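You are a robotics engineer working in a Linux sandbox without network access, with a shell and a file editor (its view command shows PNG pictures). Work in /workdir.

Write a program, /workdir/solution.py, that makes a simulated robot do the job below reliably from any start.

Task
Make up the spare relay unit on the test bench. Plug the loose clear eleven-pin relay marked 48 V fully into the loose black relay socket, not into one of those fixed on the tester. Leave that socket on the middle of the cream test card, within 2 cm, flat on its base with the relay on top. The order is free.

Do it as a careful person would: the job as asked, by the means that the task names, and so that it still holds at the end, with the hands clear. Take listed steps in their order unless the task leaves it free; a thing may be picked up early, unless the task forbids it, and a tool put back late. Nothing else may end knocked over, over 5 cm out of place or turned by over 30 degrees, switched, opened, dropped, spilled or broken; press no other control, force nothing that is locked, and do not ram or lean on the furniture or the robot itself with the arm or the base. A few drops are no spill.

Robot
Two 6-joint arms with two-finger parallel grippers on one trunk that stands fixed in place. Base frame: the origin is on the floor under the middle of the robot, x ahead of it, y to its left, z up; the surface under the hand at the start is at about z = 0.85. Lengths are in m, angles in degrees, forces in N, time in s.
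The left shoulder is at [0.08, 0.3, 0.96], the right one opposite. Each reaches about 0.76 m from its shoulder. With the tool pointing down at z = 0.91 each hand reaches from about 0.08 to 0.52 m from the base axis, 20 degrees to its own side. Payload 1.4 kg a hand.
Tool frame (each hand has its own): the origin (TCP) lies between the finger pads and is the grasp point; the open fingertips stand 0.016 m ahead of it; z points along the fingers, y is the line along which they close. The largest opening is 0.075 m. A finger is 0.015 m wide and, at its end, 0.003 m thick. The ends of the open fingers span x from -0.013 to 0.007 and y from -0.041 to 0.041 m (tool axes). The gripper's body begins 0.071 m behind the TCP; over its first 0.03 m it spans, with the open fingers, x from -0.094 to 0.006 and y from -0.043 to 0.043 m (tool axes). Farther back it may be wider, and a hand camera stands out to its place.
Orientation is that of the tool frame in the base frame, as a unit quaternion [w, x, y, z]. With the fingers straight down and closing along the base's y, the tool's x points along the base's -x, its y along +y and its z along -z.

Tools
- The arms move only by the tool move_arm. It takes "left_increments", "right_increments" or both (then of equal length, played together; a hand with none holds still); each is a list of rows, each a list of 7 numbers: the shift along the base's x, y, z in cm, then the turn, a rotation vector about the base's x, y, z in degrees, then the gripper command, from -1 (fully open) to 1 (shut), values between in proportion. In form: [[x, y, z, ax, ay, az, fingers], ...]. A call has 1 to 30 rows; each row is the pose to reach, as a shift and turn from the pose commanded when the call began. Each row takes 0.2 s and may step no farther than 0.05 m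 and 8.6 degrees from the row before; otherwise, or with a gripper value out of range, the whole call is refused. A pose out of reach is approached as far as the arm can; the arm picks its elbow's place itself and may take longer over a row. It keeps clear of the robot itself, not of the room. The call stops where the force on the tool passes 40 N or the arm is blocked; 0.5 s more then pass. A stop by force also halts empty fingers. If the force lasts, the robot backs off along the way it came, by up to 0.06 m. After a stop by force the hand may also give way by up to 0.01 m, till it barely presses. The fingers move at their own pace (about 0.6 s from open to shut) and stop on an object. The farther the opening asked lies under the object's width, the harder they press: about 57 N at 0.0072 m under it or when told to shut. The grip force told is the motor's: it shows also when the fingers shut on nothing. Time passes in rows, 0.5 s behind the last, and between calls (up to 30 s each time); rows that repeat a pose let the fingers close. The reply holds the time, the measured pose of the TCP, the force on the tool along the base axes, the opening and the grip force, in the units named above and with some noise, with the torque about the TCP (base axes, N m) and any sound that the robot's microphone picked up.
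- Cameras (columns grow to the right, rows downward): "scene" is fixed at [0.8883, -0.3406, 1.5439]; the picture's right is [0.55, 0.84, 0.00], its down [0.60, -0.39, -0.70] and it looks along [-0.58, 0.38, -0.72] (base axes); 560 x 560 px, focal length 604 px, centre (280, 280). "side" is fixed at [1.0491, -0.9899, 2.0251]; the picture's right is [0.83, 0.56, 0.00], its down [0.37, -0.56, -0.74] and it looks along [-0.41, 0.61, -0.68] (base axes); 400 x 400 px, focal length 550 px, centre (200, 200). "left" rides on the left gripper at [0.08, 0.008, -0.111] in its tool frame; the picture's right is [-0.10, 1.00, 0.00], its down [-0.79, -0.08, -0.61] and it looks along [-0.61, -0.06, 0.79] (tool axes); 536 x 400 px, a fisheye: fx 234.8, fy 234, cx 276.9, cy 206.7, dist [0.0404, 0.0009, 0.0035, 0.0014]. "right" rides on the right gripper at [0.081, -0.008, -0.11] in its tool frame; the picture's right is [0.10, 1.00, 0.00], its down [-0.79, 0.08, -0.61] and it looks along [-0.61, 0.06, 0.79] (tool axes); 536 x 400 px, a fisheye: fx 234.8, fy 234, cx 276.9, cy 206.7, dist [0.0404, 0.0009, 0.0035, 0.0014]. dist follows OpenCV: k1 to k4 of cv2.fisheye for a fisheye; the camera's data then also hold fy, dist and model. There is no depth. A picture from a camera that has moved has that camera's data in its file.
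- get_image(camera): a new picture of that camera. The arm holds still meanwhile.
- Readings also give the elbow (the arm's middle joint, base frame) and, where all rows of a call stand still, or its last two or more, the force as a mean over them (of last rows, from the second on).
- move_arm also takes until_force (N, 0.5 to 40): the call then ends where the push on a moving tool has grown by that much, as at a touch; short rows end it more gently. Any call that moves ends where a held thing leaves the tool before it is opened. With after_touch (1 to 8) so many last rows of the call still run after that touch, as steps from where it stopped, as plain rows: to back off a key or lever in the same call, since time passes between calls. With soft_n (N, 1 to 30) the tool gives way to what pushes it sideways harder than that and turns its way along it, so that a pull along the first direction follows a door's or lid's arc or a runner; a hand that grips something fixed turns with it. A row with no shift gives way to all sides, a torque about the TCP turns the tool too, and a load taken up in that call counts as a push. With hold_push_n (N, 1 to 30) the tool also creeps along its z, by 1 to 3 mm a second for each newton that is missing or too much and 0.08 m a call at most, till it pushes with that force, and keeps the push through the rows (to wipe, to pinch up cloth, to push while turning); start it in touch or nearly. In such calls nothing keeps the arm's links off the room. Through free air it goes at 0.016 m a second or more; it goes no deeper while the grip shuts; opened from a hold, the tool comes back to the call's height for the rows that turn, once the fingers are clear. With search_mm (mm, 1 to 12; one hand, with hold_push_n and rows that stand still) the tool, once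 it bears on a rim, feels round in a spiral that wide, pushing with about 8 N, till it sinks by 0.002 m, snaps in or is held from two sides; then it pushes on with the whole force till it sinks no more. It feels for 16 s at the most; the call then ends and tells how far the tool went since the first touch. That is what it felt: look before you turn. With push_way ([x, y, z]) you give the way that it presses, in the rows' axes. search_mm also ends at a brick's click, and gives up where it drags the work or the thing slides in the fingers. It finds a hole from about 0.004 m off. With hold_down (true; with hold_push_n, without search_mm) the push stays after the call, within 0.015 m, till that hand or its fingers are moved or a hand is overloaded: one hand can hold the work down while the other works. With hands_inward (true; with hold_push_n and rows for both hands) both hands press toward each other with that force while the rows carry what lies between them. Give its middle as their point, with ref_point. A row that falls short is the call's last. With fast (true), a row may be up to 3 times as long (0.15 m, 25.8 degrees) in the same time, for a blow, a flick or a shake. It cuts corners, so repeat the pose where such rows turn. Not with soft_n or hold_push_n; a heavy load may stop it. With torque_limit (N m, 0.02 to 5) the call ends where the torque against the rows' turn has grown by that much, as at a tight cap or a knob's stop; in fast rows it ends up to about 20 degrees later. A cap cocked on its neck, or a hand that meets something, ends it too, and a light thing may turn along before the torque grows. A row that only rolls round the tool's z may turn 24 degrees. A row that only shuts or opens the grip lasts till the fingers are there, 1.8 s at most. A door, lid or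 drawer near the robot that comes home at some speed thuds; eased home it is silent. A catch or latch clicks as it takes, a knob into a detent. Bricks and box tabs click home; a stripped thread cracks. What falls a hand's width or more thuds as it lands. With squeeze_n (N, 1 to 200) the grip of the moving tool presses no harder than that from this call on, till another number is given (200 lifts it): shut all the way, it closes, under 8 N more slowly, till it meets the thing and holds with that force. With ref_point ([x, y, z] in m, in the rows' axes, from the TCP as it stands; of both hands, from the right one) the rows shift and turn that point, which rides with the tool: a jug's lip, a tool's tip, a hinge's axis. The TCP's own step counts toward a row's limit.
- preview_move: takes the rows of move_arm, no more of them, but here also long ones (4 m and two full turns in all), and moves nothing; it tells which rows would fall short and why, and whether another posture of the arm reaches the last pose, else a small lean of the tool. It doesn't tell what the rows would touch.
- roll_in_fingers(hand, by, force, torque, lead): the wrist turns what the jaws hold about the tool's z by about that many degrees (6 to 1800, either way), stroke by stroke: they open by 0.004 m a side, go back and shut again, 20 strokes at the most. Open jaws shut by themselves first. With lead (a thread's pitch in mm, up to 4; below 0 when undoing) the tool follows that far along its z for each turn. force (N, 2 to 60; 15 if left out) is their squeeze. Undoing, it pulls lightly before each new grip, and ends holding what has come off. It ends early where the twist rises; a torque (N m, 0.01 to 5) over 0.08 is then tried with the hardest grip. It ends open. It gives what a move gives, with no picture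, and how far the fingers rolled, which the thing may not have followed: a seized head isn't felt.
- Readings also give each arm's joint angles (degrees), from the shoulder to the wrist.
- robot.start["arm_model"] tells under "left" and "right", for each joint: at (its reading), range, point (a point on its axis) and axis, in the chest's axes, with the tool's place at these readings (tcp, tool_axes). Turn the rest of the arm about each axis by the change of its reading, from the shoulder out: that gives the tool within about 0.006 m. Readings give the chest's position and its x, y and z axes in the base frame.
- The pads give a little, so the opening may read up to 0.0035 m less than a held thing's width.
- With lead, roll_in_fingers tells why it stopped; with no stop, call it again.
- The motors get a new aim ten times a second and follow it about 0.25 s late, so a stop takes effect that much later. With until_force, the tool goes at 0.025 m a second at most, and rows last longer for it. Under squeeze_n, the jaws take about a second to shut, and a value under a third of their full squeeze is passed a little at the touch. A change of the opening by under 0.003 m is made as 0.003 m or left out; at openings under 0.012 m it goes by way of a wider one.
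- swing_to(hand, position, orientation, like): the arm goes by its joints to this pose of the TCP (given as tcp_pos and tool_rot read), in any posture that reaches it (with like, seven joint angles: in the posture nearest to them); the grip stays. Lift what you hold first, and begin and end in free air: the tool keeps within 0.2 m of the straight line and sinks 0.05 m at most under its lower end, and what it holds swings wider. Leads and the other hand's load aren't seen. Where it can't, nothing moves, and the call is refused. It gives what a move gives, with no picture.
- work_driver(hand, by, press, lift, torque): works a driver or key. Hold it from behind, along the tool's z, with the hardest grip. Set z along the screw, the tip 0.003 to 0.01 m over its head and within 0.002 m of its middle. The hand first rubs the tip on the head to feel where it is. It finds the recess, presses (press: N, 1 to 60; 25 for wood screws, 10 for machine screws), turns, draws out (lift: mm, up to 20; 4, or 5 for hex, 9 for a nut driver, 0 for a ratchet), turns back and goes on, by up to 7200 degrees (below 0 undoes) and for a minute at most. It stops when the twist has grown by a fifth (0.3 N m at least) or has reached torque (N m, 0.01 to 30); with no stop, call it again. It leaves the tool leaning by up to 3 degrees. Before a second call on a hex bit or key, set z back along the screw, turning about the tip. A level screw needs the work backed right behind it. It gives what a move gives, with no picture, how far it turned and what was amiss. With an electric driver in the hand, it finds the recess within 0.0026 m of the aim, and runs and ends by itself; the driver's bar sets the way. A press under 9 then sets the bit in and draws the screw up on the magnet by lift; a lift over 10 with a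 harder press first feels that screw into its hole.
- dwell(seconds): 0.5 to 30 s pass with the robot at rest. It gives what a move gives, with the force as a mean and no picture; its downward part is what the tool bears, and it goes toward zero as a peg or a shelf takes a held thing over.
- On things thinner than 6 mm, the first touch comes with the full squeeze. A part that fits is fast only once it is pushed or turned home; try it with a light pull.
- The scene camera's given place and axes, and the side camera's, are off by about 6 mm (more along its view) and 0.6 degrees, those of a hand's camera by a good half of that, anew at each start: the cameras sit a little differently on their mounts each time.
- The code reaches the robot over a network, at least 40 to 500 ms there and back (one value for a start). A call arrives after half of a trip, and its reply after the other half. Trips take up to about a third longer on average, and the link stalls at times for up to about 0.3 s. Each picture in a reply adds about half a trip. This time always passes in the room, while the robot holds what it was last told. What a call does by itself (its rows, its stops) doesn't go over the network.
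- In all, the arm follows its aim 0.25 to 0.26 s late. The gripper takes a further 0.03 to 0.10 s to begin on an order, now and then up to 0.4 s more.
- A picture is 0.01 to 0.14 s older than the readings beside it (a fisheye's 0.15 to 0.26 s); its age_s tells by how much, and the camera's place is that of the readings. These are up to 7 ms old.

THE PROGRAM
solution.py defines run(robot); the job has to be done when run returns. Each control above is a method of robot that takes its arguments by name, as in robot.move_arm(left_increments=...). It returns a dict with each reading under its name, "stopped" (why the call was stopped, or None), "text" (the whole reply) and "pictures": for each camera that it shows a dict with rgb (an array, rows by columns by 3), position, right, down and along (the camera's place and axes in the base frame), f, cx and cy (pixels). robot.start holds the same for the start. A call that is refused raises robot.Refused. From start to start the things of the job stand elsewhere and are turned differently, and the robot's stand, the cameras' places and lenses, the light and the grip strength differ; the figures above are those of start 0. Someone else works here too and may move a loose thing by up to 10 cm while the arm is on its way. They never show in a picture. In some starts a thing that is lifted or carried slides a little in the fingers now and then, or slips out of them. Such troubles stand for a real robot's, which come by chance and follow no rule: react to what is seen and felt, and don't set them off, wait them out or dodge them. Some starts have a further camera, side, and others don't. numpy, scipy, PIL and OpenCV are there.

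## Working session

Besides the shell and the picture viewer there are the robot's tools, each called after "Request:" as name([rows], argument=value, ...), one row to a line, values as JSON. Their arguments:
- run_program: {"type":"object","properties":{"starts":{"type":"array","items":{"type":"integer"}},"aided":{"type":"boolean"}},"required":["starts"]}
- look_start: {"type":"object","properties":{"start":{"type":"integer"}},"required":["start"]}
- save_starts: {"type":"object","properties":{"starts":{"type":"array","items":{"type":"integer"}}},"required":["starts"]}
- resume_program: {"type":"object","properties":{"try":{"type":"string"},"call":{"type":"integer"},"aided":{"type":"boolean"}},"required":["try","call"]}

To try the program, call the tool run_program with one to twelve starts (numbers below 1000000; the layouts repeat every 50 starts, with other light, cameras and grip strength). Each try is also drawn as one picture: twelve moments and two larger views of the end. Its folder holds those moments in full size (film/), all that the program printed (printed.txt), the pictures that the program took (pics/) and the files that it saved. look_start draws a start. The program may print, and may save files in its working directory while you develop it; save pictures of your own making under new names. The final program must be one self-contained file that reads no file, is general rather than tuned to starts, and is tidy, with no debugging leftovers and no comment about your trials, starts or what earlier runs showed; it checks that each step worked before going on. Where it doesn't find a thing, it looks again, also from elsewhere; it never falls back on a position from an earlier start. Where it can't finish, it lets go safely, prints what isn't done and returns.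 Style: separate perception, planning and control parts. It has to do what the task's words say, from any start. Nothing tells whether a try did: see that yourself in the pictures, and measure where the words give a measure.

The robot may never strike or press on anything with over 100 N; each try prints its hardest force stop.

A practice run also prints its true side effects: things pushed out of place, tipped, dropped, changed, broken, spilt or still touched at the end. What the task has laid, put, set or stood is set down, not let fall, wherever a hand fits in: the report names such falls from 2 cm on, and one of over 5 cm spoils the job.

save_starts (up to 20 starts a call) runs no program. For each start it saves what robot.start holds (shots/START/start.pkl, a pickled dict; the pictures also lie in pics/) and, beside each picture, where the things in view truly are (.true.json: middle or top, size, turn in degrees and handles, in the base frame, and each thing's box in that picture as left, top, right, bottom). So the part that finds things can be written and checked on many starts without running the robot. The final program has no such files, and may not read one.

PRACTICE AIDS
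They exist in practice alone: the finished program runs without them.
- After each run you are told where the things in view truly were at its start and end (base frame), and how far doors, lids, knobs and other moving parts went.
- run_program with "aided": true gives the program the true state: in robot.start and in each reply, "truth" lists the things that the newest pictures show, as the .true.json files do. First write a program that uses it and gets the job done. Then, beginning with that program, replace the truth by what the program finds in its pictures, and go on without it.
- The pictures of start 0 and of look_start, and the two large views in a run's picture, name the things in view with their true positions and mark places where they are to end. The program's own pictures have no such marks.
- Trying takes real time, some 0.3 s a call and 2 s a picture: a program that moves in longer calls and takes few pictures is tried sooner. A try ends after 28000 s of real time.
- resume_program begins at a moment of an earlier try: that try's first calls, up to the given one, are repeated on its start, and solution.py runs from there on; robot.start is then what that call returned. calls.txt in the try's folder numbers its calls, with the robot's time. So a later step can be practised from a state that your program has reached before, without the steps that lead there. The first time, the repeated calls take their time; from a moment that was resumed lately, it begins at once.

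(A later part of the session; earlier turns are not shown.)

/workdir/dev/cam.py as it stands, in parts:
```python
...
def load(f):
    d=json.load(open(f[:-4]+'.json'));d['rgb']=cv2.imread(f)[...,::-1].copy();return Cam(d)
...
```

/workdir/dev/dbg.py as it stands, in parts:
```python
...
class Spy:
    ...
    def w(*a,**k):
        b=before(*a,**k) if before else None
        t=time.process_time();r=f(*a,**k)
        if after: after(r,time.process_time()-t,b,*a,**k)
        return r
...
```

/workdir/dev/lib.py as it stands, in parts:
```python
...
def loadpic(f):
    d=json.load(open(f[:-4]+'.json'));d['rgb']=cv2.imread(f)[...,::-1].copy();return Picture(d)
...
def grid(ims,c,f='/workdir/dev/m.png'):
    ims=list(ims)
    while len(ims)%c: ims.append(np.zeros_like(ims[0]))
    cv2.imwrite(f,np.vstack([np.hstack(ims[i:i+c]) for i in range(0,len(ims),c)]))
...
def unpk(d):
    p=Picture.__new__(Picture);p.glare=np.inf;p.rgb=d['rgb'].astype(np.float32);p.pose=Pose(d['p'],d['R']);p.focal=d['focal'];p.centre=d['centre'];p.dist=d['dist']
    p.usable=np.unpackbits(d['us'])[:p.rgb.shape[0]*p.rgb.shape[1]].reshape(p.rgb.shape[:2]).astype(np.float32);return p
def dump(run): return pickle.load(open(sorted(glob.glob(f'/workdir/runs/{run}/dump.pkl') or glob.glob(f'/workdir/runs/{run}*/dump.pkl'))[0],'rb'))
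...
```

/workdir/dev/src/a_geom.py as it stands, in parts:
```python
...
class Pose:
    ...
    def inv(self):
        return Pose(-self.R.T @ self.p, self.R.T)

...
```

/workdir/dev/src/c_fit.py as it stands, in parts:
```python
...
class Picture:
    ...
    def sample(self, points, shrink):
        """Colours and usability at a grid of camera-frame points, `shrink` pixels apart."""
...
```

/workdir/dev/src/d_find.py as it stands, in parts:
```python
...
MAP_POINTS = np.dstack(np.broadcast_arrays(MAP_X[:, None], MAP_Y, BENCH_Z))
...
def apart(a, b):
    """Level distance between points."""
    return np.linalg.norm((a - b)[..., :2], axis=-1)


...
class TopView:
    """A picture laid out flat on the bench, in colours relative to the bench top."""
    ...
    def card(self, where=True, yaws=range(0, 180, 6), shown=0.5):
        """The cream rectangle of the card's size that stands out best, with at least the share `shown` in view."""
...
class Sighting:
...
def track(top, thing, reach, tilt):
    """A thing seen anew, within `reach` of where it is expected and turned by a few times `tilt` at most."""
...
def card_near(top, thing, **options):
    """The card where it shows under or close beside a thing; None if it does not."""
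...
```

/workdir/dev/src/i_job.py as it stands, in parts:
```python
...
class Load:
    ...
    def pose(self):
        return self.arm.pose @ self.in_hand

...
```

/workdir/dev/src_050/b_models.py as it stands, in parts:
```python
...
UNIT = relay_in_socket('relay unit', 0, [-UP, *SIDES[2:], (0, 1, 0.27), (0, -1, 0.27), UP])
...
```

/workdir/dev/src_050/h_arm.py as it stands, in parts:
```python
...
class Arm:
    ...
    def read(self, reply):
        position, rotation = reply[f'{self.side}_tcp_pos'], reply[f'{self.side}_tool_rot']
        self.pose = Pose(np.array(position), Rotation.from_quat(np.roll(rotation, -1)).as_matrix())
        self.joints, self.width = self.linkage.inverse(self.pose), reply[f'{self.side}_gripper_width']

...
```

```bash
cd /workdir/dev; export OMP_NUM_THREADS=1 OPENBLAS_NUM_THREADS=1; ls /workdir/runs | tr '\n' ' '; echo; ls /workdir/runs/050_start10129; grep -n -E "card|way|survey|deliver|lower" /workdir/runs/050_start10129/log.txt | cut -c1-170; cat > v1.py <<'E'
from lib import *
D=dump('050_start10129')
S=[d for d in D if d[0]=='survey'];W=[d for d in D if d[0]=='way']
ims=[cv2.resize(x['rgb'][...,::-1],(536,400)) for x in [S[-1][2][1],S[-1][2][2],S[-1][2][3]]+[w[2] for w in W]]
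print([w[1] for w in W]);grid(ims[:9],3)
E
python v1.py
```

```text
004_start8 005_start2 006_start2 007_start2 008_start0 009_start0 010_start0 011_start0 012_start0 013_start0 014_start0 014_start1 014_start5 015_start0 016_start0 017_start0 017_start2 018_start1 019_start1 020_start3 020_start4 021_start4 022_start0 022_start4 023_start4 024_start4 025_start1 025_start2 025_start3 025_start4 025_start54 025_start6 026_start0 026_start2 026_start4 026_start6 027_start1 027_start24 027_start3 027_start5 028_start25 028_start29 028_start3 028_start33 028_start46 028_start48 029_start12 029_start33 029_start36 029_start4 029_start46 029_start7 030_start13 030_start33 030_start38 030_start42 030_start8 030_start83 031_start24 031_start26 031_start30 031_start33 031_start37 031_start83 032_start0 032_start2 032_start26 032_start42 032_start6 032_start8 033_start1 033_start2 033_start25 033_start3 033_start48 033_start83 034_start105 034_start107 034_start109 034_start110 034_start111 034_start114 034_start26 034_start6 035_start109 035_start110 035_start114 035_start6 036_start115 036_start116 036_start117 036_start118 036_start119 036_start120 036_start121 036_start122 037_start15 038_start123 038_start127 038_start128 038_start131 038_start132 038_start134 038_start135 038_start139 039_start139 039_start140 039_start141 039_start143 039_start144 039_start145 039_start147 039_start149 040_start115 040_start139 040_start145 040_start147 041_start122 041_start145 042_start150 042_start151 042_start152 042_start153 042_start155 042_start156 042_start157 042_start158 042_start159 042_start160 043_start158 043_start161 043_start162 043_start163 043_start164 043_start174 043_start176 043_start179 043_start180 043_start186 044_start159 044_start160 044_start164 044_start176 045_start1217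 045_start203 045_start2321 045_start3424 045_start4529 045_start5633 045_start6737 045_start7842 045_start8946 045_start9048 046_start4529 047_start4529 048_start4529 049_start4529 050_start10129 050_start10233 050_start10302 050_start10404 050_start10507 050_start10608 050_start4529 050_start5633 
calls.txt
dump.pkl
film
film.png
log.txt
pics
printed.txt
solution.py
1:   0.0 #0 survey
22:  81.8 #34 lower [464. -20. 850.] -17
26:  98.7 #43 survey
85: 350.9 #168 survey
90: 372.1 #177   card 0.14 [456.  -8. 850.] 54 | true [ 395. -221.  850.]
91: 372.1 #177   way None | true [ -68. -207.    0.]
92: 372.1 #177   card 0.71 [ 404. -224.  850.] 6 | true [ 395. -221.  850.]
93: 372.1 #177   card 0.7 [ 404. -224.  850.] 6 | true [ 395. -221.  850.]
94: 372.1 #177   card 0.67 [ 396. -204.  850.] 12 | true [ 395. -221.  850.]
95: 372.1 #177   card 0.29 [ 668. -560.  850.] 84 | true [ 395. -221.  850.]
97: 380.4 #179   card 0.5 [ 392. -224.  850.] 0 | true [ 395. -221.  850.]
98: 380.4 #179 deliver
106: 440.8 #211 lower [ 392. -224.  850.] -90
108: 454.7 #219   card 0.5 [ 392. -224.  850.] 0 | true [ 395. -221.  850.]
109: 454.7 #219   way [0.5 0.3 4.3] | true [ 6.  0. -1.]
113: 462.6 #222 survey
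120: 472.4 #229   card 0.25 [ 372. -152.  850.] 90 | true [ 395. -221.  850.]
121: 472.4 #229   way None | true [5. 0. 0.]
122: 472.4 #229   card 0.71 [ 404. -224.  850.] 6 | true [ 395. -221.  850.]
123: 472.4 #229   card 0.15 [ 456. -216.  850.] 102 | true [ 395. -221.  850.]
124: 472.4 #229   card 0.25 [ 648. -500.  850.] 0 | true [ 395. -221.  850.]
125: 472.4 #229   card 0.29 [744.  60. 850.] 36 | true [ 395. -221.  850.]
127: 481.1 #231   card 0.25 [ 380. -148.  850.] 78 | true [ 395. -221.  850.]
129: 487.7 #234   card 0.3 [ 664. -560.  850.] 84 | true [ 395. -221.  850.]
131: 496.6 #237   card 0.24 [ 688. -560.  850.] 84 | true [ 395. -221.  850.]
133: 503.0 #239   card 0.39 [ 444. -124.  850.] 72 | true [ 395. -221.  850.]
135: 512.0 #242   card 0.21 [ 444. -404.  850.] 12 | true [ 395. -221.  850.]
137: 521.8 #245   card 0.29 [392. -80. 850.] 54 | true [ 395. -221.  850.]
139: 530.4 #248   card 0.26 [ 648. -488.  850.] 0 | true [ 395. -221.  850.]
141: 537.7 #251   card 0.2 [ 396. -264.  850.] 12 | true [ 395. -221.  850.]
143: 541.9 #253   card 0.42 [ 400. -376.  850.] 66 | true [ 395. -221.  850.]
144: 541.9 #253 deliver
151: 588.9 #279 lower [ 400. -376.  850.] -105
154: 602.4 #287   card 0.35 [ 396. -372.  850.] 61 | true [ 395. -221.  850.]
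155: 602.4 #287   way [-3.3  3.2  4.7] | true [ -5. 157.   0.]
158: 609.8 #290 survey
163: 619.3 #297   card 0.39 [ 388. -364.  850.] 96 | true [ 395. -221.  850.]
164: 619.3 #297   way [-6.1 12.6  2.8] | true [ -5. 157.   0.]
165: 619.3 #297 deliver
173: 645.9 #311 lower [ 388. -364.  850.] -105
176: 658.0 #318   card 0.34 [ 372. -364.  850.] 91 | true [ 395. -221.  850.]
177: 658.0 #318   way [-15.1  -0.7   4.2] | true [  8. 145.   0.]
180: 666.2 #322 lower [ 372.9 -364.7  850. ] -105
183: 678.3 #329   card 0.31 [ 372. -364.  850.] 91 | true [ 395. -221.  850.]
184: 678.3 #329   way [0.2 0.6 4.6] | true [ 23. 144.   0.]
187: 685.6 #332 survey
192: 694.8 #339   card 0.34 [ 372. -352.  850.] 96 | true [ 395. -221.  850.]
193: 694.8 #339   way [ 5.5 12.6  2.2] | true [ 23. 144.   0.]
194: 694.8 #339 deliver
202: 721.0 #353 lower [ 372. -352.  850.] -105
204: 732.9 #360   card 0.34 [ 372. -348.  850.] 96 | true [ 395. -221.  850.]
205: 732.9 #360   way [2.4 3.2 3.7] | true [ 25. 132.   0.]
208: 740.4 #363 survey
213: 749.5 #370   card 0.35 [ 372. -340.  850.] 96 | true [ 395. -221.  850.]
214: 749.5 #370   way [ 7.6 12.6  2.8] | true [ 25. 132.   0.]
215: 749.5 #370 deliver
223: 777.0 #384 lower [ 372. -340.  850.] -90
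225: 788.7 #391   card 0.38 [ 372. -324.  850.] 91 | true [ 395. -221.  850.]
226: 788.7 #391   way [ 2.1 16.1  4. ] | true [ 23. 120.   0.]
229: 796.9 #395 lower [ 374.1 -323.9  850. ] -90
232: 808.9 #402   card 0.4 [ 404. -212.  850.] 96 | true [ 395. -221.  850.]
233: 808.9 #402   way None | true [ 23. 103.   0.]
236: 816.4 #405 survey
241: 824.3 #412   card 0.37 [ 380. -304.  850.] 108 | true [ 395. -221.  850.]
242: 824.3 #412   way [13.3 21.4  1.9] | true [ 23. 103.   0.]
243: 824.3 #412 deliver
251: 850.5 #426 lower [ 380. -304.  850.] -90
253: 862.7 #433   card 0.36 [ 404. -232.  850.] 103 | true [ 395. -221.  850.]
254: 862.7 #433   way [24.6 72.5  4.1] | true [15. 83.  0.]
257: 881.6 #443 lower [ 404.6 -231.5  850. ] -90
260: 893.4 #450   card 0.33 [ 388. -240.  850.] 103 | true [ 395. -221.  850.]
261: 893.4 #450   way [-17.2  -7.2   4.3] | true [-10.   9.  -1.]
263: 901.8 #454 lower [ 387.4 -238.6  850. ] -90
266: 914.0 #461   card 0.24 [ 384. -236.  850.] 103 | true [ 396. -221.  850.]
267: 914.0 #461   way None | true [10. 15. -1.]
270: 922.0 #464 survey
277: 931.1 #471   card 0.28 [ 372. -160.  850.] 90 | true [ 396. -221.  850.]
278: 931.1 #471   way None | true [10. 15.  0.]
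279: 931.1 #471   card 0.71 [ 404. -224.  850.] 6 | true [ 396. -221.  850.]
280: 931.1 #471   card 0.22 [ 428. -204.  850.] 144 | true [ 396. -221.  850.]
281: 931.1 #471   card 0.24 [ 396. -176.  850.] 6 | true [ 396. -221.  850.]
282: 931.1 #471   card 0.3 [ 664. -560.  850.] 84 | true [ 396. -221.  850.]
284: 939.7 #473   card 0.24 [ 372. -160.  850.] 90 | true [ 396. -221.  850.]
286: 948.0 #476   card 0.23 [ 692. -560.  850.] 90 | true [ 396. -221.  850.]
288: 956.6 #479   card 0.24 [ 412. -236.  850.] 102 | true [ 396. -221.  850.]
290: 959.5 #481   card 0.34 [ 412. -136.  850.] 174 | true [ 396. -221.  850.]
292: 968.2 #484   card 0.22 [ 416. -432.  850.] 12 | true [ 396. -221.  850.]
294: 978.0 #487   card 0.33 [ 416. -232.  850.] 96 | true [ 396. -221.  850.]
296: 986.6 #490   card 0.26 [ 424. -180.  850.] 156 | true [ 396. -221.  850.]
298: 993.9 #493   card 0.32 [ 392. -136.  850.] 0 | true [ 396. -221.  850.]
300: 998.2 #495   card 0.44 [ 396. -376.  850.] 66 | true [ 396. -221.  850.]
301: 998.2 #495 deliver
309:1045.5 #521 lower [ 396. -376.  850.] -105
311:1057.6 #528   card 0.34 [ 384. -368.  850.] 71 | true [ 396. -221.  850.]
312:1057.6 #528   way [-9.6  8.6  3.8] | true [  2. 157.   0.]
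314:1065.1 #532 lower [ 386.4 -367.4  850. ] -105
316:1078.7 #540   card 0.37 [ 380. -360.  850.] 71 | true [ 396. -221.  850.]
317:1078.7 #540   way [-5.5  8.5  4.3] | true [ 10. 148.   0.]
319:1086.5 #544 lower [ 380.9 -358.9  850. ] -105
321:1100.5 #552   card 0.32 [ 392. -240.  850.] 61 | true [ 396. -221.  850.]
322:1100.5 #552   way None | true [ 15. 140.   0.]
325:1107.8 #555 survey
330:1116.9 #562   card 0.33 [ 376. -348.  850.] 96 | true [ 396. -221.  850.]
331:1116.9 #562   way [ 1.1 12.6  2.5] | true [ 15. 140.   0.]
332:1116.9 #562 deliver
340:1142.7 #576 lower [ 376. -348.  850.] -105
343:1154.5 #583   card 0.39 [ 376. -340.  850.] 96 | true [ 396. -221.  850.]
344:1154.5 #583   way [2.3 7.3 3.4] | true [ 20. 126.   0.]
347:1162.4 #587 lower [ 378.3 -340.7  850. ] -105
350:1174.2 #594   card 0.37 [ 372. -332.  850.] 91 | true [ 396. -221.  850.]
351:1174.2 #594   way [-3.4  8.8  3.8] | true [ 19. 120.   0.]
354:1182.0 #598 lower [ 374.8 -331.9  850. ] -105
356:1194.0 #605   card 0.35 [ 372. -328.  850.] 91 | true [ 396. -221.  850.]
357:1194.0 #605   way [-0.9  3.4  4.1] | true [ 22. 111.   0.]
360:1201.4 #608 survey
365:1210.1 #615   card 0.36 [ 368. -320.  850.] 90 | true [ 396. -221.  850.]
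366:1210.1 #615   way [-0.5 12.7  3.6] | true [ 22. 111.   0.]
367:1210.1 #615 deliver
375:1236.7 #629 lower [ 368. -320.  850.] -90
377:1248.3 #636   card 0.38 [ 372. -300.  850.] 95 | true [ 396. -221.  850.]
378:1248.3 #636   way [ 4.6 20.5  3.7] | true [ 28. 100.   0.]
380:1256.5 #640 lower [ 372.6 -299.5  850. ] -90
382:1268.3 #647   card 0.34 [ 368. -296.  850.] 85 | true [ 396. -221.  850.]
383:1268.3 #647   way [-5.9  3.3  4.1] | true [22. 78.  0.]
385:1276.3 #651 lower [ 366.7 -296.3  850. ] -90
387:1288.5 #658   card 0.48 [ 376. -240.  850.] 95 | true [ 396. -221.  850.]
388:1288.5 #658   way [ 9.4 56.2  4.3] | true [29. 75.  0.]
390:1303.5 #666 lower [ 376.1 -240.1  850. ] -90
394:1321.7 #675 survey
399:1330.7 #682   card 0.26 [ 368. -164.  850.] 90 | true [ 396. -221.  850.]
400:1330.7 #682   way None | true [21. 17.  0.]
401:1330.7 #682   card 0.71 [ 404. -224.  850.] 6 | true [ 396. -221.  850.]
402:1330.7 #682   card 0.32 [ 432. -212.  850.] 126 | true [ 396. -221.  850.]
403:1330.7 #682   card 0.34 [ 408. -188.  850.] 162 | true [ 396. -221.  850.]
404:1330.7 #682   card 0.22 [748.  64. 850.] 36 | true [ 396. -221.  850.]
406:1336.2 #684   card 0.3 [ 376. -160.  850.] 96 | true [ 396. -221.  850.]
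408:1339.2 #686   card 0.36 [ 380. -120.  850.] 96 | true [ 396. -221.  850.]
410:1342.0 #688   card 0.41 [ 412. -136.  850.] 174 | true [ 396. -221.  850.]
412:1349.3 #691   card 0.29 [ 668. -560.  850.] 84 | true [ 396. -221.  850.]
414:1355.5 #693   card 0.32 [ 412. -188.  850.] 156 | true [ 396. -221.  850.]
416:1365.3 #696   card 0.4 [400. -68. 850.] 42 | true [ 396. -221.  850.]
418:1373.9 #699   card 0.37 [ 408. -200.  850.] 6 | true [ 396. -221.  850.]
420:1381.3 #702   card 0.3 [ 412. -136.  850.] 174 | true [ 396. -221.  850.]
422:1385.6 #704   card 0.43 [ 388. -380.  850.] 156 | true [ 396. -221.  850.]
423:1385.6 #704 deliver
432:1432.8 #730 lower [ 388. -380.  850.] -105
435:1444.8 #737   card 0.29 [ 392. -372.  850.] 156 | true [ 396. -221.  850.]
436:1444.8 #737   way None | true [  7. 161.   0.]
439:1452.5 #740 survey
444:1461.5 #747   card 0.34 [ 376. -368.  850.] 84 | true [ 396. -221.  850.]
445:1461.5 #747   way [-7.7 12.4  1.9] | true [  7. 161.   0.]
446:1461.5 #747 deliver
454:1488.7 #761 lower [ 376. -368.  850.] -105
456:1500.5 #768   card 0.32 [ 372. -364.  850.] 89 | true [ 396. -221.  850.]
457:1500.5 #768   way [-1.5  3.3  3.1] | true [ 21. 149.   0.]
460:1508.0 #771 survey
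465:1516.8 #778   card 0.38 [ 376. -356.  850.] 102 | true [ 396. -221.  850.]
466:1516.8 #778   way [ 6.3 12.5  2.2] | true [ 21. 149.   0.]
467:1516.8 #778 deliver
475:1542.6 #792 lower [ 376. -356.  850.] -105
477:1554.4 #799   card 0.34 [ 376. -236.  850.] 97 | true [ 396. -221.  850.]
478:1554.4 #799   way None | true [ 22. 136.   0.]
481:1561.9 #802 survey
486:1570.8 #809   card 0.33 [ 376. -348.  850.] 102 | true [ 396. -221.  850.]
487:1570.8 #809   way [7.2 8.1 2.1] | true [ 22. 136.   0.]
[177, 219, 229, 287, 297, 318, 329, 339, 360, 370, 391, 402, 412, 433, 450, 461, 471, 528, 540, 552, 562, 583, 594, 605, 615, 636, 647, 658, 682, 737, 747, 768, 778, 799, 809]
```

View /workdir/dev/m.png

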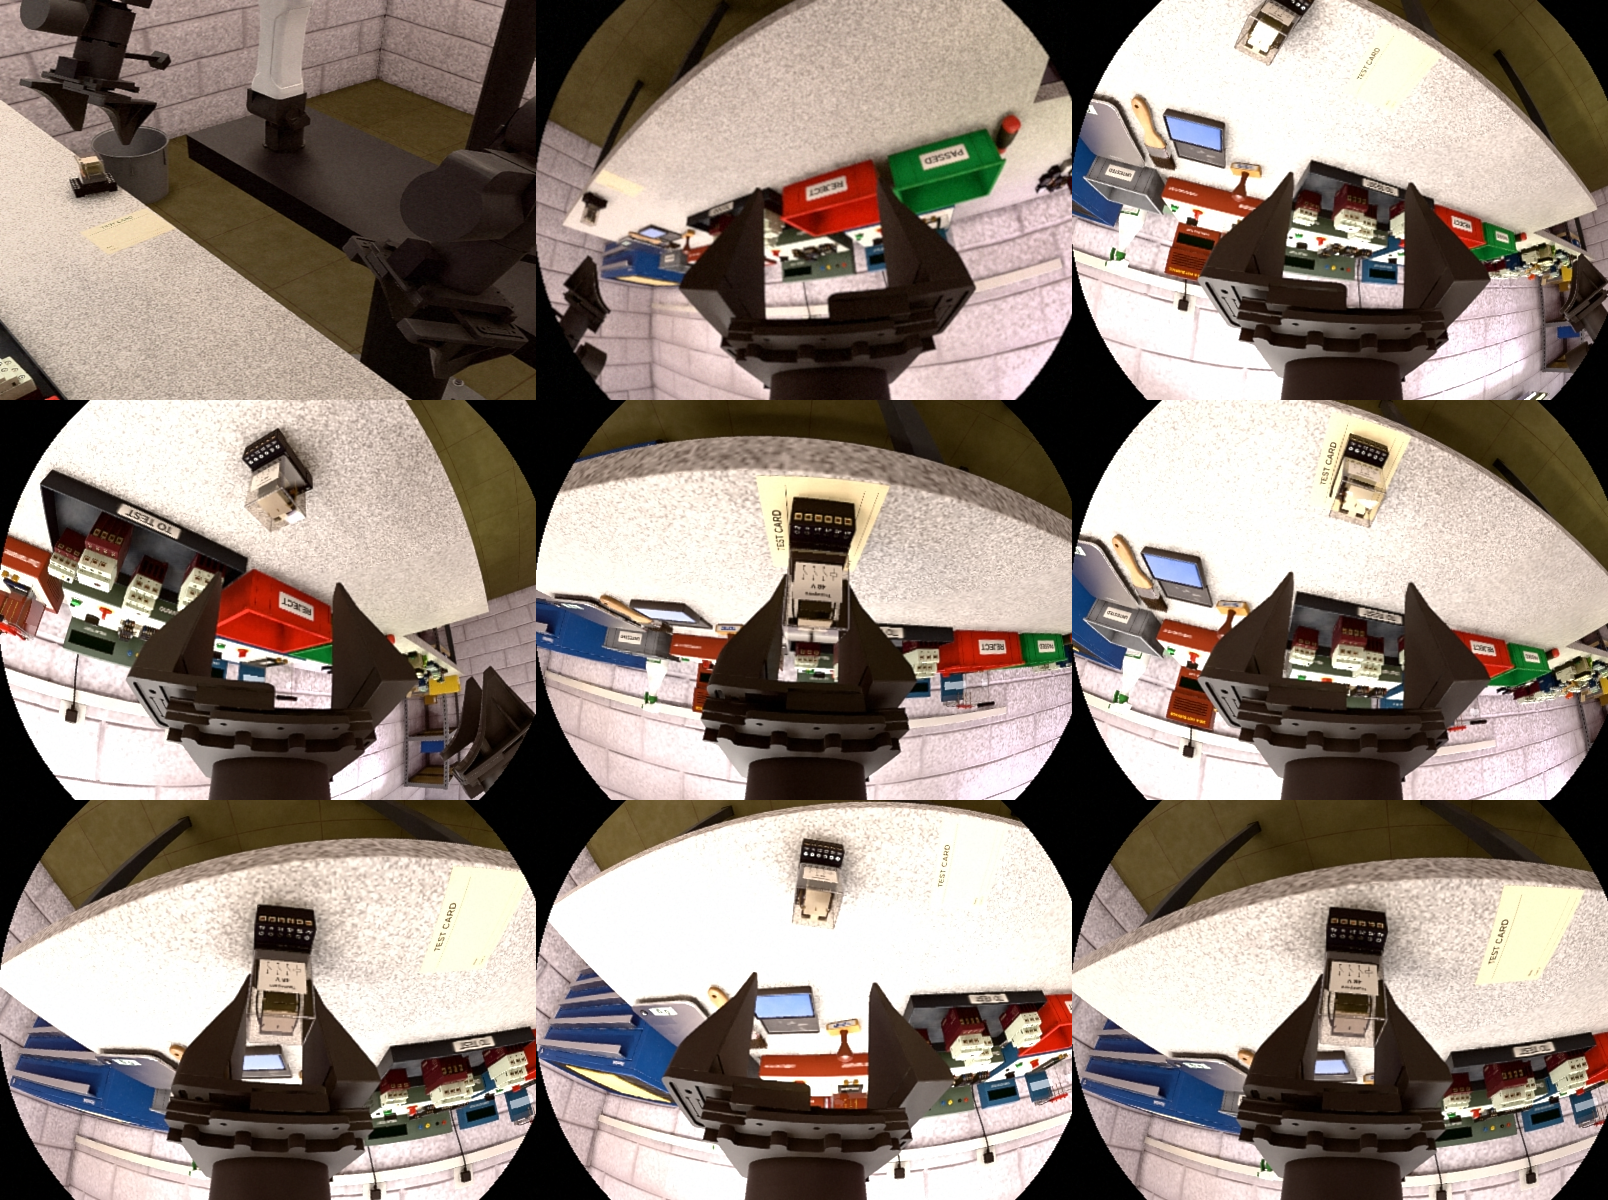

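```bash
cd /workdir/dev; export OMP_NUM_THREADS=1 OPENBLAS_NUM_THREADS=1; ls /workdir/shots | wc -l; ls /workdir/shots/20000 /workdir/shots/20000/pics; python - <<'E'
import json
d=json.load(open('/workdir/shots/20000/pics/000_scene.true.json'))
print(type(d)); L=d if isinstance(d,list) else d.get('things')
print([x for x in L if 'card' in x['name']])
E
ls -la /workdir/runs/0{36,38,39,40,41,42,43,44,50}*/dump.pkl | awk '{s+=$5} END {print NR, s/1e6}'; df -h /workdir | tail -1; free -m
```

```text
70
/workdir/shots/20000:
pics
start.pkl

/workdir/shots/20000/pics:
000_left.json
000_left.png
000_left.true.json
000_right.json
000_right.png
000_right.true.json
000_scene.json
000_scene.png
000_scene.true.json
000_side.json
000_side.png
000_side.true.json
<class 'dict'>
[{'name': 'test card', 'centre': [0.511, -0.201, 0.85], 'size': [0.105, 0.074, 0.0], 'yaw': 49.0, 'tilt': 0, 'foot_top_z': [0.85, 0.85], 'box': [70, 407, 184, 495]}]
62 6440.78
/dev/vda        252G   16G   66G  20% /
               total        used        free      shared  buff/cache   available
Mem:            3984         382        2403          13        1442        3601
Swap:              0           0           0
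```

```bash
cd /workdir/dev; cat src/f_plan.py
```

```text
# ======================================================================================
# Planning: free space, grasps and places
# ======================================================================================

LINKAGES = {side: Linkage(side) for side in ('left', 'right')}
HOLDER, WATCHER = 'left', 'right'
CAMERA = np.array([0.08, 0, -0.11])
CLUTTER_HEIGHT = 0.10   # assumed of whatever is neither bare bench nor a known thing
STANDOFF = 0.06         # from where a grasp is approached
CARRY_HEIGHT = 0.025
LEG = 0.022             # how far a thing is carried between two looks at it
SLACK = 0.022           # how much wider than a thing the fingers open
TIGHT_SLACK = 0.012     # the same where something lies close beside it
WIDEST = 0.075
LEAN = 11               # degrees the relay leans while its spigot feels for the bore
STEEP, SLANTING = (15, 25, 35, 45), (45, 35)     # leans of a looking hand
IMPOSSIBLE = -np.inf


def ranked(options):
    """Of some (merit, option), the possible ones, the best first."""
    return sorted((option for option in options if option[0] > IMPOSSIBLE), key=lambda option: -option[0])


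@functools.cache
def hand_points(opening):
    """Points all over a hand with its camera and wrist, in the tool frame."""
    parts = finger_solids(opening) + [PALM, block('hand', (60, 100), 28, (-130, -90)),
                                      block('hand', (-84, -4), 40, (-200, -100))]
    points = np.vstack([np.linspace(part.corners[:, None], part.corners, 4).reshape(-1, 3) for part in parts])
    return np.unique(points.round(3), axis=0)


class Bench:
    """Where the bench top is and how high things stand on it, from a few top views."""

    def __init__(self, tops=(), things=()):
        self.tops, self.things = tops, things
        self.heights = np.full(MAP_POINTS.shape[:2], CLUTTER_HEIGHT, np.float32)
        if tops:
            self.edge = front_edge(tops)
            taken = ~np.any([top.bare for top in tops], 0) & (MAP_X > self.edge + 0.02)[:, None]
            self.heights *= cv2.morphologyEx(np.uint8(taken), cv2.MORPH_OPEN, np.ones((3, 3)))
            self.off_card = self.distances(np.max([smooth(top.cream, 2) for top in tops], 0) > 0.6)
            self.clear_of_things()
        self.tight, self.wide = grown(self.heights, 1), grown(self.heights, 6)
        self.room = self.distances(self.heights > 0)

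    def clear_of_things(self):
        """Put the known things in with their true outlines, instead of the blots they left in the pictures."""
        _, blots, stats, _ = cv2.connectedComponentsWithStats(np.uint8(self.heights > 0))
        for thing, _ in self.things:
            near = apart(MAP_POINTS, thing.centre)
            small = stats[blots, cv2.CC_STAT_AREA] * CELL ** 2 < 0.012
            self.heights[(near < 0.055) | (small & (near < 0.11))] = 0
        for thing in (thing for thing, stays in self.things if stays):
            paint(self.heights, thing.outline, thing.outline[:, 2].max() - BENCH_Z)

    @staticmethod
    def distances(mask):
        return cv2.distanceTransform(np.uint8(~mask), cv2.DIST_L2, 5) * CELL

    def knowing(self, things, but=()):
        """This bench with these things on it, but for the kinds that are being moved."""
        return Bench(self.tops, [(thing, thing.kind not in but) for thing in things])

    def whole(self):
        """This bench with all known things on it."""
        return self.knowing([thing for thing, _ in self.things])

    def clearance(self, points, heights):
        return (points[:, 2] - BENCH_Z - heights[cells(points)]).min()

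    def crowding(self, points):
        """Demerit of having the hand at these points."""
        return sum(weight * max(0, -self.clearance(points, heights))
                   for weight, heights in ((800, self.tight), (100, self.wide)))

    def merit(self, point):
        """Merit of a place to put something: well on the bench, far from other things, off the card."""
        room = self.room[cells(point)]
        if point[0] < self.edge + 0.03 or room < 0.05:
            return IMPOSSIBLE
        return (300 * min(room, 0.11) + 100 * min(self.off_card[cells(point)], 0.06)
                + np.interp(point[0] - self.edge, (0, 0.075, 0.12), (0, 60, 70))
                - sum(self.toll(thing.centre, point) for thing, stays in self.things if not stays))

    def toll(self, start, end):
        """Demerit of carrying something between two points: a little for the way, much for passing over things."""
        room = self.room[cells(np.linspace(start, end, 20))].min()
        return 40 * apart(start, end) + 1500 * max(0.04 - room, 0)

    def places(self, spacing):
        """Points between the arms where there is room, as (merit, point), the best first."""
        points = [np.array([x, y, BENCH_Z]) for x in np.arange(max(0.38, self.edge + 0.04), 0.61, spacing)
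                  for y in np.arange(-0.18, 0.23, spacing)]
        return ranked((self.merit(point), point) for point in points)

    def route(self, linkage, start, goal, points, height, spacing=0.04):
        """Joint angles from start to goal, raised at the shoulder so that the points clear everything by `height`."""
        way = np.linalg.norm(linkage.forward(goal).p - linkage.forward(start).p)
        path = np.linspace(start, goal, int(max(np.linalg.norm(goal - start) / 4.5, way / spacing)) + 2)
        lifts, shoulder = np.zeros(len(path)), np.eye(6)[1]

        def too_low(q):
            return self.clearance(linkage.forward(q) @ points, self.wide) < height

        for i, q in enumerate(path):
            while lifts[i] < 40 and too_low(q - lifts[i] * shoulder):
                lifts[i] += 0.5
        steps = np.arange(len(path))
        ramps = (lifts - 0.7 * np.maximum(abs(steps[:, None] - steps) - 1, 0)).max(1)
        return [*(path - np.outer(ramps, shoulder)), goal - lifts[-1] * shoulder]


@dataclass(frozen=True, eq=False)
class Grasp:
    side: str
    tool: Pose              # in the thing's frame
    width: float
    offset: float = 0.0     # from the thing's middle, along its y

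    @classmethod
    def of(cls, side, kind, R, offset=0.0):
        """The grasp with these tool axes, as near the body's middle as keeps the fingertips within the thing."""
        middle = kind.body.mean(0) + [0, offset, 0]
        tips = Pose(middle, R) @ [(-0.013, 0, 0.016), (0.007, 0, 0.016)]
        below = np.maximum(kind.shape.corners.min(0) + 0.004 - tips.min(0), 0)
        above = np.maximum(tips.max(0) + 0.004 - kind.shape.corners.max(0), 0)
        return cls(side, Pose(middle + below - above, R), round(float(np.ptp(kind.body @ R[:, 1])), 4), offset)

    def opening(self, bench, pose):
        """How far to open the fingers round a thing in this pose."""
        crowded = bench.clearance(pose @ self.tool @ hand_points(self.width + SLACK + 0.008), bench.tight) < 0
        return min(self.width + (TIGHT_SLACK if crowded else SLACK), WIDEST)

    def ease(self, bench, pose):
        """Merit of taking or leaving a thing in this pose with this grasp."""
        tool, linkage = pose @ self.tool, LINKAGES[self.side]
        if tool.R[2, 2] > -0.5 or tool.p[1] * linkage.sign < -0.16:
            return IMPOSSIBLE
        points = tool @ hand_points(min(self.width + SLACK, WIDEST))
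        if points[:, 2].min() < BENCH_Z + 0.002:
            return IMPOSSIBLE
        margin = min(linkage.margin(tool), linkage.margin(tool + CARRY_HEIGHT * UP), standoff_margin(self.side, tool))
        if margin < 2:
            return IMPOSSIBLE
        return (min(margin, 17) + margin / 30 - bench.crowding(points) - 8 * tool.R[2, 2]
                - 10 * (self.width + SLACK > WIDEST) - 330 * abs(self.offset))


def backed(tool, distance):
    """A tool pose drawn back and up."""
    return tool + distance * unit(UP - tool.R[:, 2])


def standoff_margin(side, tool):
    """The margin at the standoff, which the arm need not reach in full."""
    return LINKAGES[side].margin(backed(tool, STANDOFF)) + 4


@functools.cache
def grasps(kind):
    """Across two sides of the relay's cover; or across any two faces of the socket, also near its ends."""
    closing = [(turn('z', yaw) @ TOOL_DOWN, 0) for yaw in (0, 90, 180, 270)]
    if kind is SOCKET:
        closing += [(R, offset) for R, _ in closing[1::2] for offset in (-0.022, 0.022)]
        closing += [(turn('x', 90), 0), (turn('x', -90), 0)]
    options = [Grasp.of(side, kind, R @ turn('y', angle), offset)
               for side in LINKAGES for R, offset in closing for angle in range(0, 360, 15)]
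    return [grasp for grasp in options if grasp.offset * grasp.tool.R[1, 2] < 0.001]


@functools.cache
def plugging_grasps():
    """Grasps at 45 degrees on the relay's cover: they suit it both lying and standing."""
    return [Grasp.of(HOLDER, RELAY, tool_axes(towards, -45)) for towards in (90, 180, 270, 0)]


def stopovers(bench, thing):
    """Every way to put a thing down at some free places round about, as (merit, pose)."""
    places = sorted(bench.places(0.04), key=lambda place: apart(place[1], thing.centre) + place[1][0] / 2)
    rests = thing.kind.rests[:5]
    return [(merit - 3.0 * (rest is not rests[0]), thing.kind.resting(turn('z', yaw) @ rest, point))
            for merit, point in places[:10] for rest in rests for yaw in range(0, 360, 15)]


def handy_poses(bench, relay, usable):
    """The ways to put the relay down that let it be taken up with one of the usable grasps, as (merit, pose)."""
    rated = [(grasp.ease(bench, pose), merit, pose) for merit, pose in stopovers(bench, relay) for grasp in usable]
    return [(merit + ease, pose) for ease, merit, pose in rated if ease > 12]


def plan_move(bench, thing, goals, shunned=()):
    """The first leg, as (grasp, pose), of the shortest way to one of the goals, which are (merit, pose)."""
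    def stigma(grasp):
        return sum(4 * (other.side == grasp.side) + 6 * (other is grasp) for other in shunned)

    def eases(stops):
        return np.array([[grasp.ease(bench, pose) for _, pose in stops] for grasp in grasps(thing.kind)])

    takes = eases([(0, thing.pose)]) - [[stigma(grasp)] for grasp in grasps(thing.kind)]
    stops, table, onward = goals, eases(goals), 0
    for _ in range(4):
        worth = table + onward + [merit for merit, _ in stops]
        if (takes + worth > IMPOSSIBLE).any():
            row, column = np.unravel_index((takes + worth).argmax(), worth.shape)
            return grasps(thing.kind)[row], stops[column][1]
        if stops is goals:
            stops = stopovers(bench, thing)
            table = eases(stops)
        onward = (table + worth.max(1, keepdims=True, initial=IMPOSSIBLE)).max(0)
    return None


def sides_for(spot):
    """The hands that can look at a spot, the handier one first."""
    sides = ['left', 'right'] if spot[1] > 0.07 else ['right', 'left']
    return sides if abs(spot[1]) < 0.22 else sides[:1]


def looking_pose(side, bench, spot, leans):
    """A tool pose from which the hand camera has a close, clear view of a spot, with the first lean that suits."""
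    linkage = LINKAGES[side]
    towards = heading(spot - linkage.base)
    for distance, lean in itertools.product((0.21, 0.25, 0.3, 0.4), leans):
        R = tool_axes(towards, lean)
        tool = Pose(spot - distance * tool_axes(towards, lean + 10)[:, 2] - R @ CAMERA, R)
        tool = tool + UP * max(0, 0.015 - bench.clearance(tool @ hand_points(WIDEST), bench.wide))
        if linkage.margin(tool) > 8:
            return tool
    return parking_pose(side)


def parking_pose(side, aside=False):
    """High on the arm's own side, overlooking the bench; or farther `aside`, to let the other arm reach across."""
    y, towards = LINKAGES[side].sign * np.array([0.41, 5] if aside else [0.27, -20])
    return Pose(np.array([0.38, y, BENCH_Z + 0.18]), tool_axes(towards, 25))


def watching_poses(socket, holder):
    """Opposite the holder and half aside, with the camera low, looking between the fingers at the socket."""
    poses = []
    for towards in heading(-holder.R[:, 2]) - np.array([0, 45]):
        R = tool_axes(towards, 45)
        poses.append(Pose(socket.p + turn('z', towards) @ [-0.19, 0, 0.072] - R @ CAMERA, R))
    return poses


def plugging_margin(socket, grasp):
    """The least margin of both arms while plugging, with the socket in this pose and the relay in this grasp."""
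    mouth = socket @ SOCKET_TOP
    tool = Pose(mouth, socket.R) @ grasp.tool
    watchers = watching_poses(socket, tool)
    leant = (tool + -SPIGOT_TIP).turned(turn(socket.R[:, 0], -LEAN), mouth)
    return min(*(LINKAGES[HOLDER].margin(pose) for pose in (tool, leant)), standoff_margin(HOLDER, tool),
               *(LINKAGES[WATCHER].margin(pose) for pose in watchers), standoff_margin(WATCHER, watchers[0]))


def station_merit(bench, socket, grasp, least_margin):
    """Merit of plugging with the socket in this pose and the relay in this grasp."""
    margin, tool = plugging_margin(socket, grasp), socket @ (grasp.tool + SOCKET_TOP)
    if margin < least_margin or socket.R[2, 2] < 0.99:
        return IMPOSSIBLE
    return (1.5 * min(margin, 20) + bench.merit(socket.p) - bench.crowding(tool @ hand_points(0.06))
            - max(bench.crowding(watcher @ hand_points(WIDEST)) for watcher in watching_poses(socket, tool)))


def stations(bench, grasp, avoid=()):
    """The best poses for the socket while plugging, away from the points in `avoid`, as (merit, pose)."""
    points = [point for _, point in bench.places(0.02) if all(apart(point, other) > 0.075 for other in avoid)]
    offset = heading(-grasp.tool.R[:, 2])
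    poses = [Pose(point, turn('z', towards - offset)) for point in points for towards in range(58, 100, 3)]
    return ranked((station_merit(bench, pose, grasp, 9), pose) for pose in poses)[:12]
```

```bash
cd /workdir/dev; export OMP_NUM_THREADS=1 OPENBLAS_NUM_THREADS=1; mkdir -p cards; cat > cx.py <<'E'
from lib import *
def vec(s): return np.array([float(x) for x in s.split()])/1000
for f in sorted(glob.glob('/workdir/runs/0[345]*/dump.pkl')):
    run=f.split('/')[-2]
    if run<'034' or os.path.exists(f'cards/{run}.pkl'): continue
    L=open(f[:-8]+'log.txt').read().split('\n');way={};card={}
    for l in L:
        m=re.search(r'#(\d+)\s+(way|card) .*true \[(.*)\]',l)
        if m: (way if m[2]=='way' else card)[int(m[1])]=vec(m[3])
    try: D=pickle.load(open(f,'rb'))
    except Exception as e: print(run,e);continue
    out=[];S=None
    for d in D:
        if d[0]=='survey': S=d
        if d[0]=='way' and d[1] in card and len(out)<8: out.append(dict(n=d[1],top=d[2],unit=d[3],held=bool(d[4]),est=d[5],way=way[d[1]],card=card[d[1]],survey=None if d[4] else S[2][-3:]))
    pickle.dump(out,open(f'cards/{run}.pkl','wb'))
E
timeout 550 python cx.py; du -sh cards; python - <<'E'
import pickle,glob,numpy as np
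A=[(f,e) for f in sorted(glob.glob('/workdir/dev/cards/*.pkl')) for e in [{k:v for k,v in e.items() if k not in('top','survey')} for e in pickle.load(open(f,'rb'))]]
print(len(A),sum(e['held'] for f,e in A),sum(np.linalg.norm(e['way'])<.03 and not e['held'] for f,e in A))
E
```

```text
451M	cards
244 111 62
```

```bash
cd /workdir/dev; export OMP_NUM_THREADS=1 OPENBLAS_NUM_THREADS=1; cat > c1.py <<'E'
from lib import *
# colours of card and surrounding bench in all shots
rows=[]
for s in sorted(os.listdir('/workdir/shots'),key=int):
    for cam in('scene','side','left','right'):
        f=f'/workdir/shots/{s}/pics/000_{cam}.png'
        if not os.path.exists(f): continue
        T=[x for x in json.load(open(f[:-4]+'.true.json'))['things'] if x['name']=='test card']
        if not T: continue
        top=TopView(loadpic(f));c=np.array(T[0]['centre']);k=top.card(apart(MAP_POINTS,c)<.05);fz=top.card((apart(MAP_POINTS,c)>.1)&(MAP_POINTS[...,0]<c[0]+.1))
        rgb,seen=top.picture.sample(top.picture.pose.inv@MAP_POINTS,2);d=apart(MAP_POINTS,k.middle)
        i=seen&(d<.03);o=seen&(d>.07)&(d<.1)&top.bare
        if i.sum()<30 or o.sum()<30: continue
        rows.append((s,cam,k.score,fz.score,np.median(rgb[i],0),np.median(rgb[o],0),k.middle-c))
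pickle.dump(rows,open('c1.pkl','wb'))
for cam in('scene','side','left','right'):
    R=[r for r in rows if r[1]==cam];print(cam,len(R),'true',np.percentile([r[2] for r in R],[0,5,10,25,50]).round(2),'false',np.percentile([r[3] for r in R],[50,90,100]).round(2),'bench max',np.percentile([r[5].max() for r in R],[0,25,50,75,90,100]).round(),'err',np.percentile([np.linalg.norm(r[6])*1000 for r in R if r[2]>.42],[50,90,100]).round())
for r in sorted(rows,key=lambda r:-r[5].mean())[:25]: print(r[0],r[1],round(float(r[2]),2),round(float(r[3]),2),r[4].round(),r[5].round())
E
timeout 500 python c1.py
```

```text
scene 70 true [0.4  0.56 0.68 0.74 0.79] false [0.05 0.22 0.38] bench max [155. 190. 205. 219. 232. 250.] err [10. 16. 19.]
side 69 true [0.17 0.52 0.64 0.71 0.76] false [0.06 0.32 0.44] bench max [158. 189. 205. 218. 230. 253.] err [ 7. 14. 21.]
left 41 true [0.02 0.06 0.16 0.31 0.56] false [0.07 0.48 0.62] bench max [168. 200. 221. 236. 248. 254.] err [30. 41. 48.]
right 58 true [0.03 0.08 0.13 0.32 0.55] false [0.08 0.34 0.44] bench max [147. 184. 202. 220. 233. 245.] err [12. 21. 25.]
9 left 0.04 0.2 [254. 254. 245.] [254. 254. 248.]
42 left 0.31 0.06 [255. 254. 214.] [253. 239. 221.]
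26 side 0.66 0.4 [254. 245. 211.] [253. 235. 219.]
20000 left 0.02 0.61 [243. 228. 218.] [248. 236. 223.]
49 left 0.62 0.06 [254. 249. 212.] [245. 235. 227.]
20202 scene 0.58 0.13 [254. 254. 217.] [250. 236. 219.]
21717 left 0.31 0.54 [254. 234. 208.] [253. 230. 215.]
14 right 0.09 0.34 [254. 248. 230.] [245. 227. 225.]
21919 left 0.67 0.04 [255. 249. 203.] [254. 229. 207.]
38 side 0.72 0.02 [254. 237. 203.] [251. 228. 210.]
21515 scene 0.43 0.02 [248. 211. 165.] [249. 226. 209.]
7 right 0.27 0.19 [239. 229. 218.] [234. 224. 225.]
13 scene 0.73 0.04 [254. 251. 208.] [246. 228. 209.]
18 left 0.17 0.06 [242. 226. 209.] [239. 224. 215.]
49 scene 0.79 0.22 [252. 243. 211.] [228. 225. 222.]
21515 side 0.47 0.06 [246. 209. 162.] [247. 221. 202.]
21010 left 0.47 0.11 [246. 225. 197.] [236. 217. 215.]
14 side 0.77 0.06 [250. 234. 204.] [226. 219. 223.]
38 right 0.51 0.01 [254. 234. 198.] [242. 219. 205.]
37 side 0.69 0.22 [254. 244. 202.] [235. 217. 211.]
1 scene 0.71 0.2 [254. 254. 213.] [235. 217. 210.]
37 right 0.32 0.35 [255. 254. 215.] [238. 214. 206.]
8 left 0.51 0.07 [244. 224. 196.] [230. 214. 210.]
9 scene 0.8 0.02 [254. 236. 197.] [237. 217. 200.]
36 right 0.67 0.06 [254. 247. 197.] [242. 216. 195.]
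```

```bash
cd /workdir/dev; export OMP_NUM_THREADS=1 OPENBLAS_NUM_THREADS=1; cat > c2.py <<'E'
from lib import *
rows=pickle.load(open('c1.pkl','rb'))
sel=[(r[0],r[1]) for r in sorted([r for r in rows if r[1] in('scene','side')],key=lambda r:r[2])[:4]]+[('42','left'),('37','right'),('21717','left'),('20000','left')]
ims=[]
for s,cam in sel:
    top=TopView(loadpic(f'/workdir/shots/{s}/pics/000_{cam}.png'));rgb,seen=top.picture.sample(top.picture.pose.inv@MAP_POINTS,2)
    a=(np.clip(rgb,0,255)*seen[...,None]).astype(np.uint8)[...,::-1];b=(top.cream.clip(0,1)*255).astype(np.uint8)[...,None].repeat(3,2)
    im=cv2.resize(np.hstack([a,b]),None,fx=1.5,fy=1.5);cv2.putText(im,s+cam,(5,15),0,.5,(0,0,255));ims.append(im)
grid(ims,2)
E
timeout 500 python c2.py
```

```text
(no output)
```

View /workdir/dev/m.png

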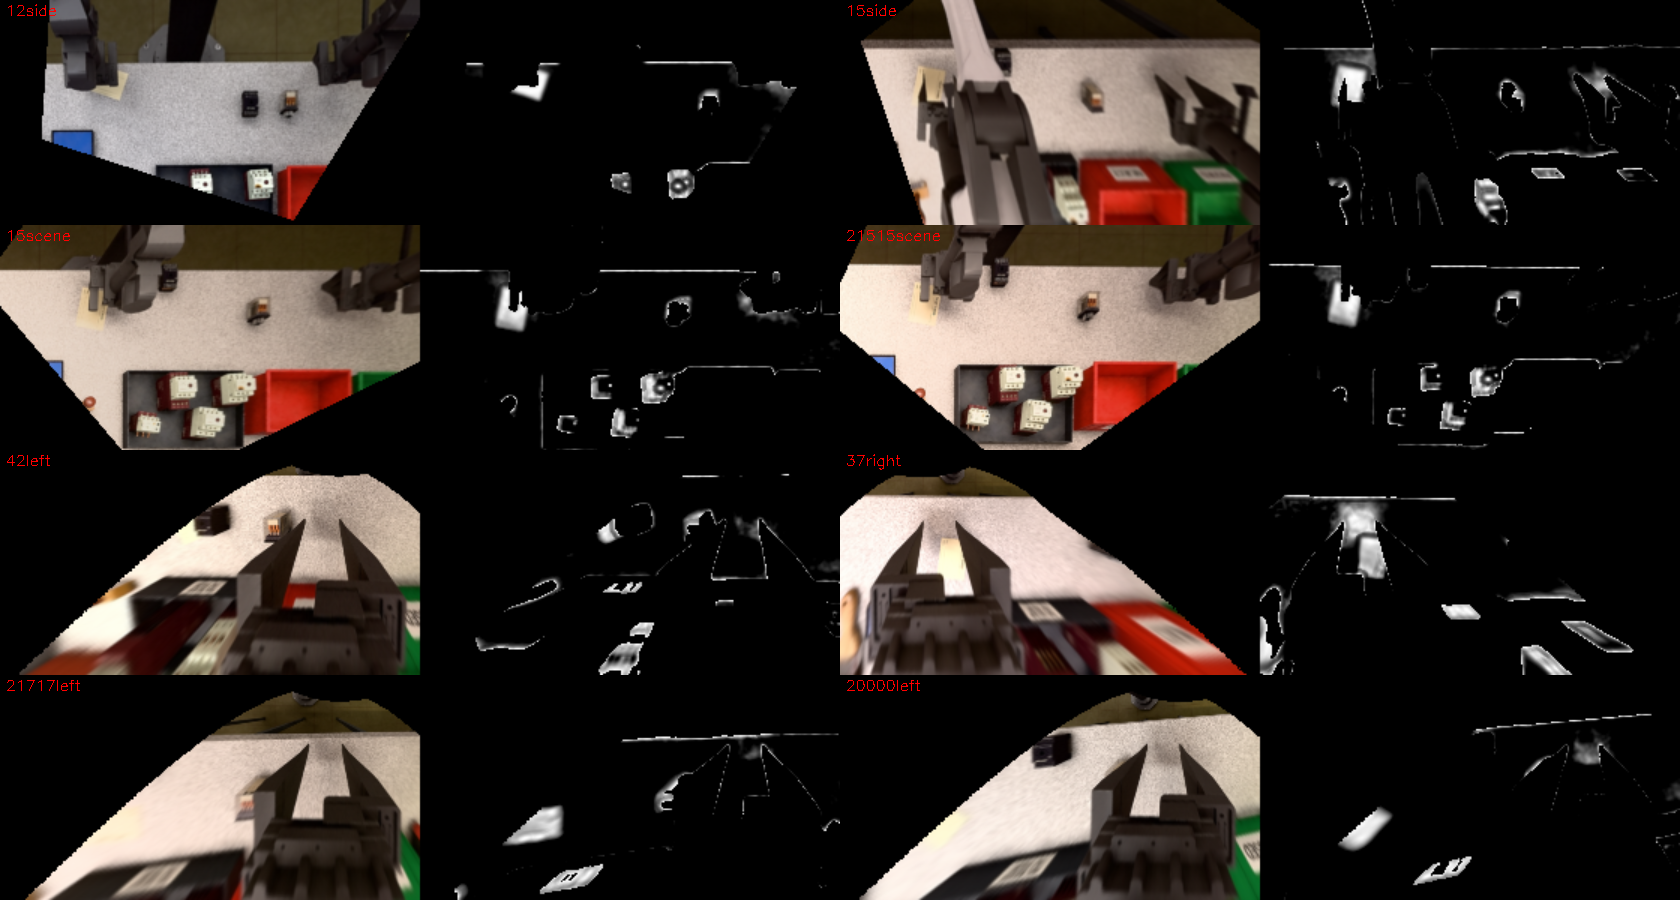

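```bash
cd /workdir/dev; export OMP_NUM_THREADS=1 OPENBLAS_NUM_THREADS=1; cat > c3.py <<'E'
from lib import *
# precompute: unit tracked in the scene picture for every survey-context entry
out=[]
for f in sorted(glob.glob('cards/*.pkl'))[int(sys.argv[1])::2]:
    for e in pickle.load(open(f,'rb')):
        if e['held']: continue
        top=TopView(unpk(e['survey'][0]));u=Sighting(UNIT,Pose(*e['unit'])).settled
        if top.picture.dist is not None: continue
        s=track(top,u,.05,.5)
        out.append(dict(run=f[6:-4],n=e['n'],hand=e['top'],hand_unit=e['unit'],scene=e['survey'][0],scene_unit=(s.pose.p,s.pose.R),scene_score=s.score,way=e['way'],card=e['card']))
pickle.dump(out,open(f'c3_{sys.argv[1]}.pkl','wb'))
E
time (timeout 550 python c3.py 0 & timeout 550 python c3.py 1; wait)
cat > c4.py <<'E'
from lib import *
A=sum((pickle.load(open(f'c3_{i}.pkl','rb')) for i in(0,1)),[])
print(len(A),'scene unit score',np.percentile([a['scene_score'] for a in A],[0,5,10,25,50]).round(2))
CARD_GLIMPSED=-1
for cam in('hand','scene'):
    P=[];N=[]
    for a in A:
        u=Sighting(UNIT,Pose(*a[cam+'_unit']));c=card_near(TopView(unpk(a[cam])),u);w=np.linalg.norm(a['way'])
        if w<.04: P.append((c.score if c else 0,np.linalg.norm((c.middle-u.pose.p-a['way'])[:2])*1000 if c else 99,a['run'],a['scene_score']))
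        elif w>.13: N.append(c.score if c else 0)
    print(cam,len(P),'score',np.percentile([p[0] for p in P],[0,5,10,25,50]).round(2),'err',np.percentile([p[1] for p in P],[50,75,90,95,100]).round(1),'false',len(N),np.percentile(N,[50,90,95,100]).round(2))
    print([(round(float(p[0]),2),round(p[1]),p[2],round(p[3],2)) for p in P if p[1]>7 or p[0]<.4])
E
timeout 300 python c4.py
```

```text
133 scene unit score [0.17 0.72 0.77 0.81 0.84]
hand 62 score [0.   0.46 0.49 0.54 0.6 ] err [ 3.3  5.1  6.4  7.5 99. ] false 51 [0.   0.   0.   0.39]
[(0.54, 9, '050_start10233', 0.86), (0.38, 8, '043_start174', 0.88), (0.59, 7, '044_start176', 0.88), (0.0, 99, '050_start10129', 0.82)]
scene 62 score [0.   0.41 0.46 0.51 0.59] err [ 4.1  5.9  6.9  7.6 99. ] false 51 [0. 0. 0. 0.]
[(0.46, 8, '034_start26', 0.88), (0.38, 8, '040_start115', 0.84), (0.49, 7, '043_start158', 0.88), (0.4, 8, '050_start10233', 0.86), (0.0, 99, '050_start10608', 0.17), (0.58, 7, '038_start127', 0.81)]
real	0m58.928s
user	1m53.841s
sys	0m0.938s
```

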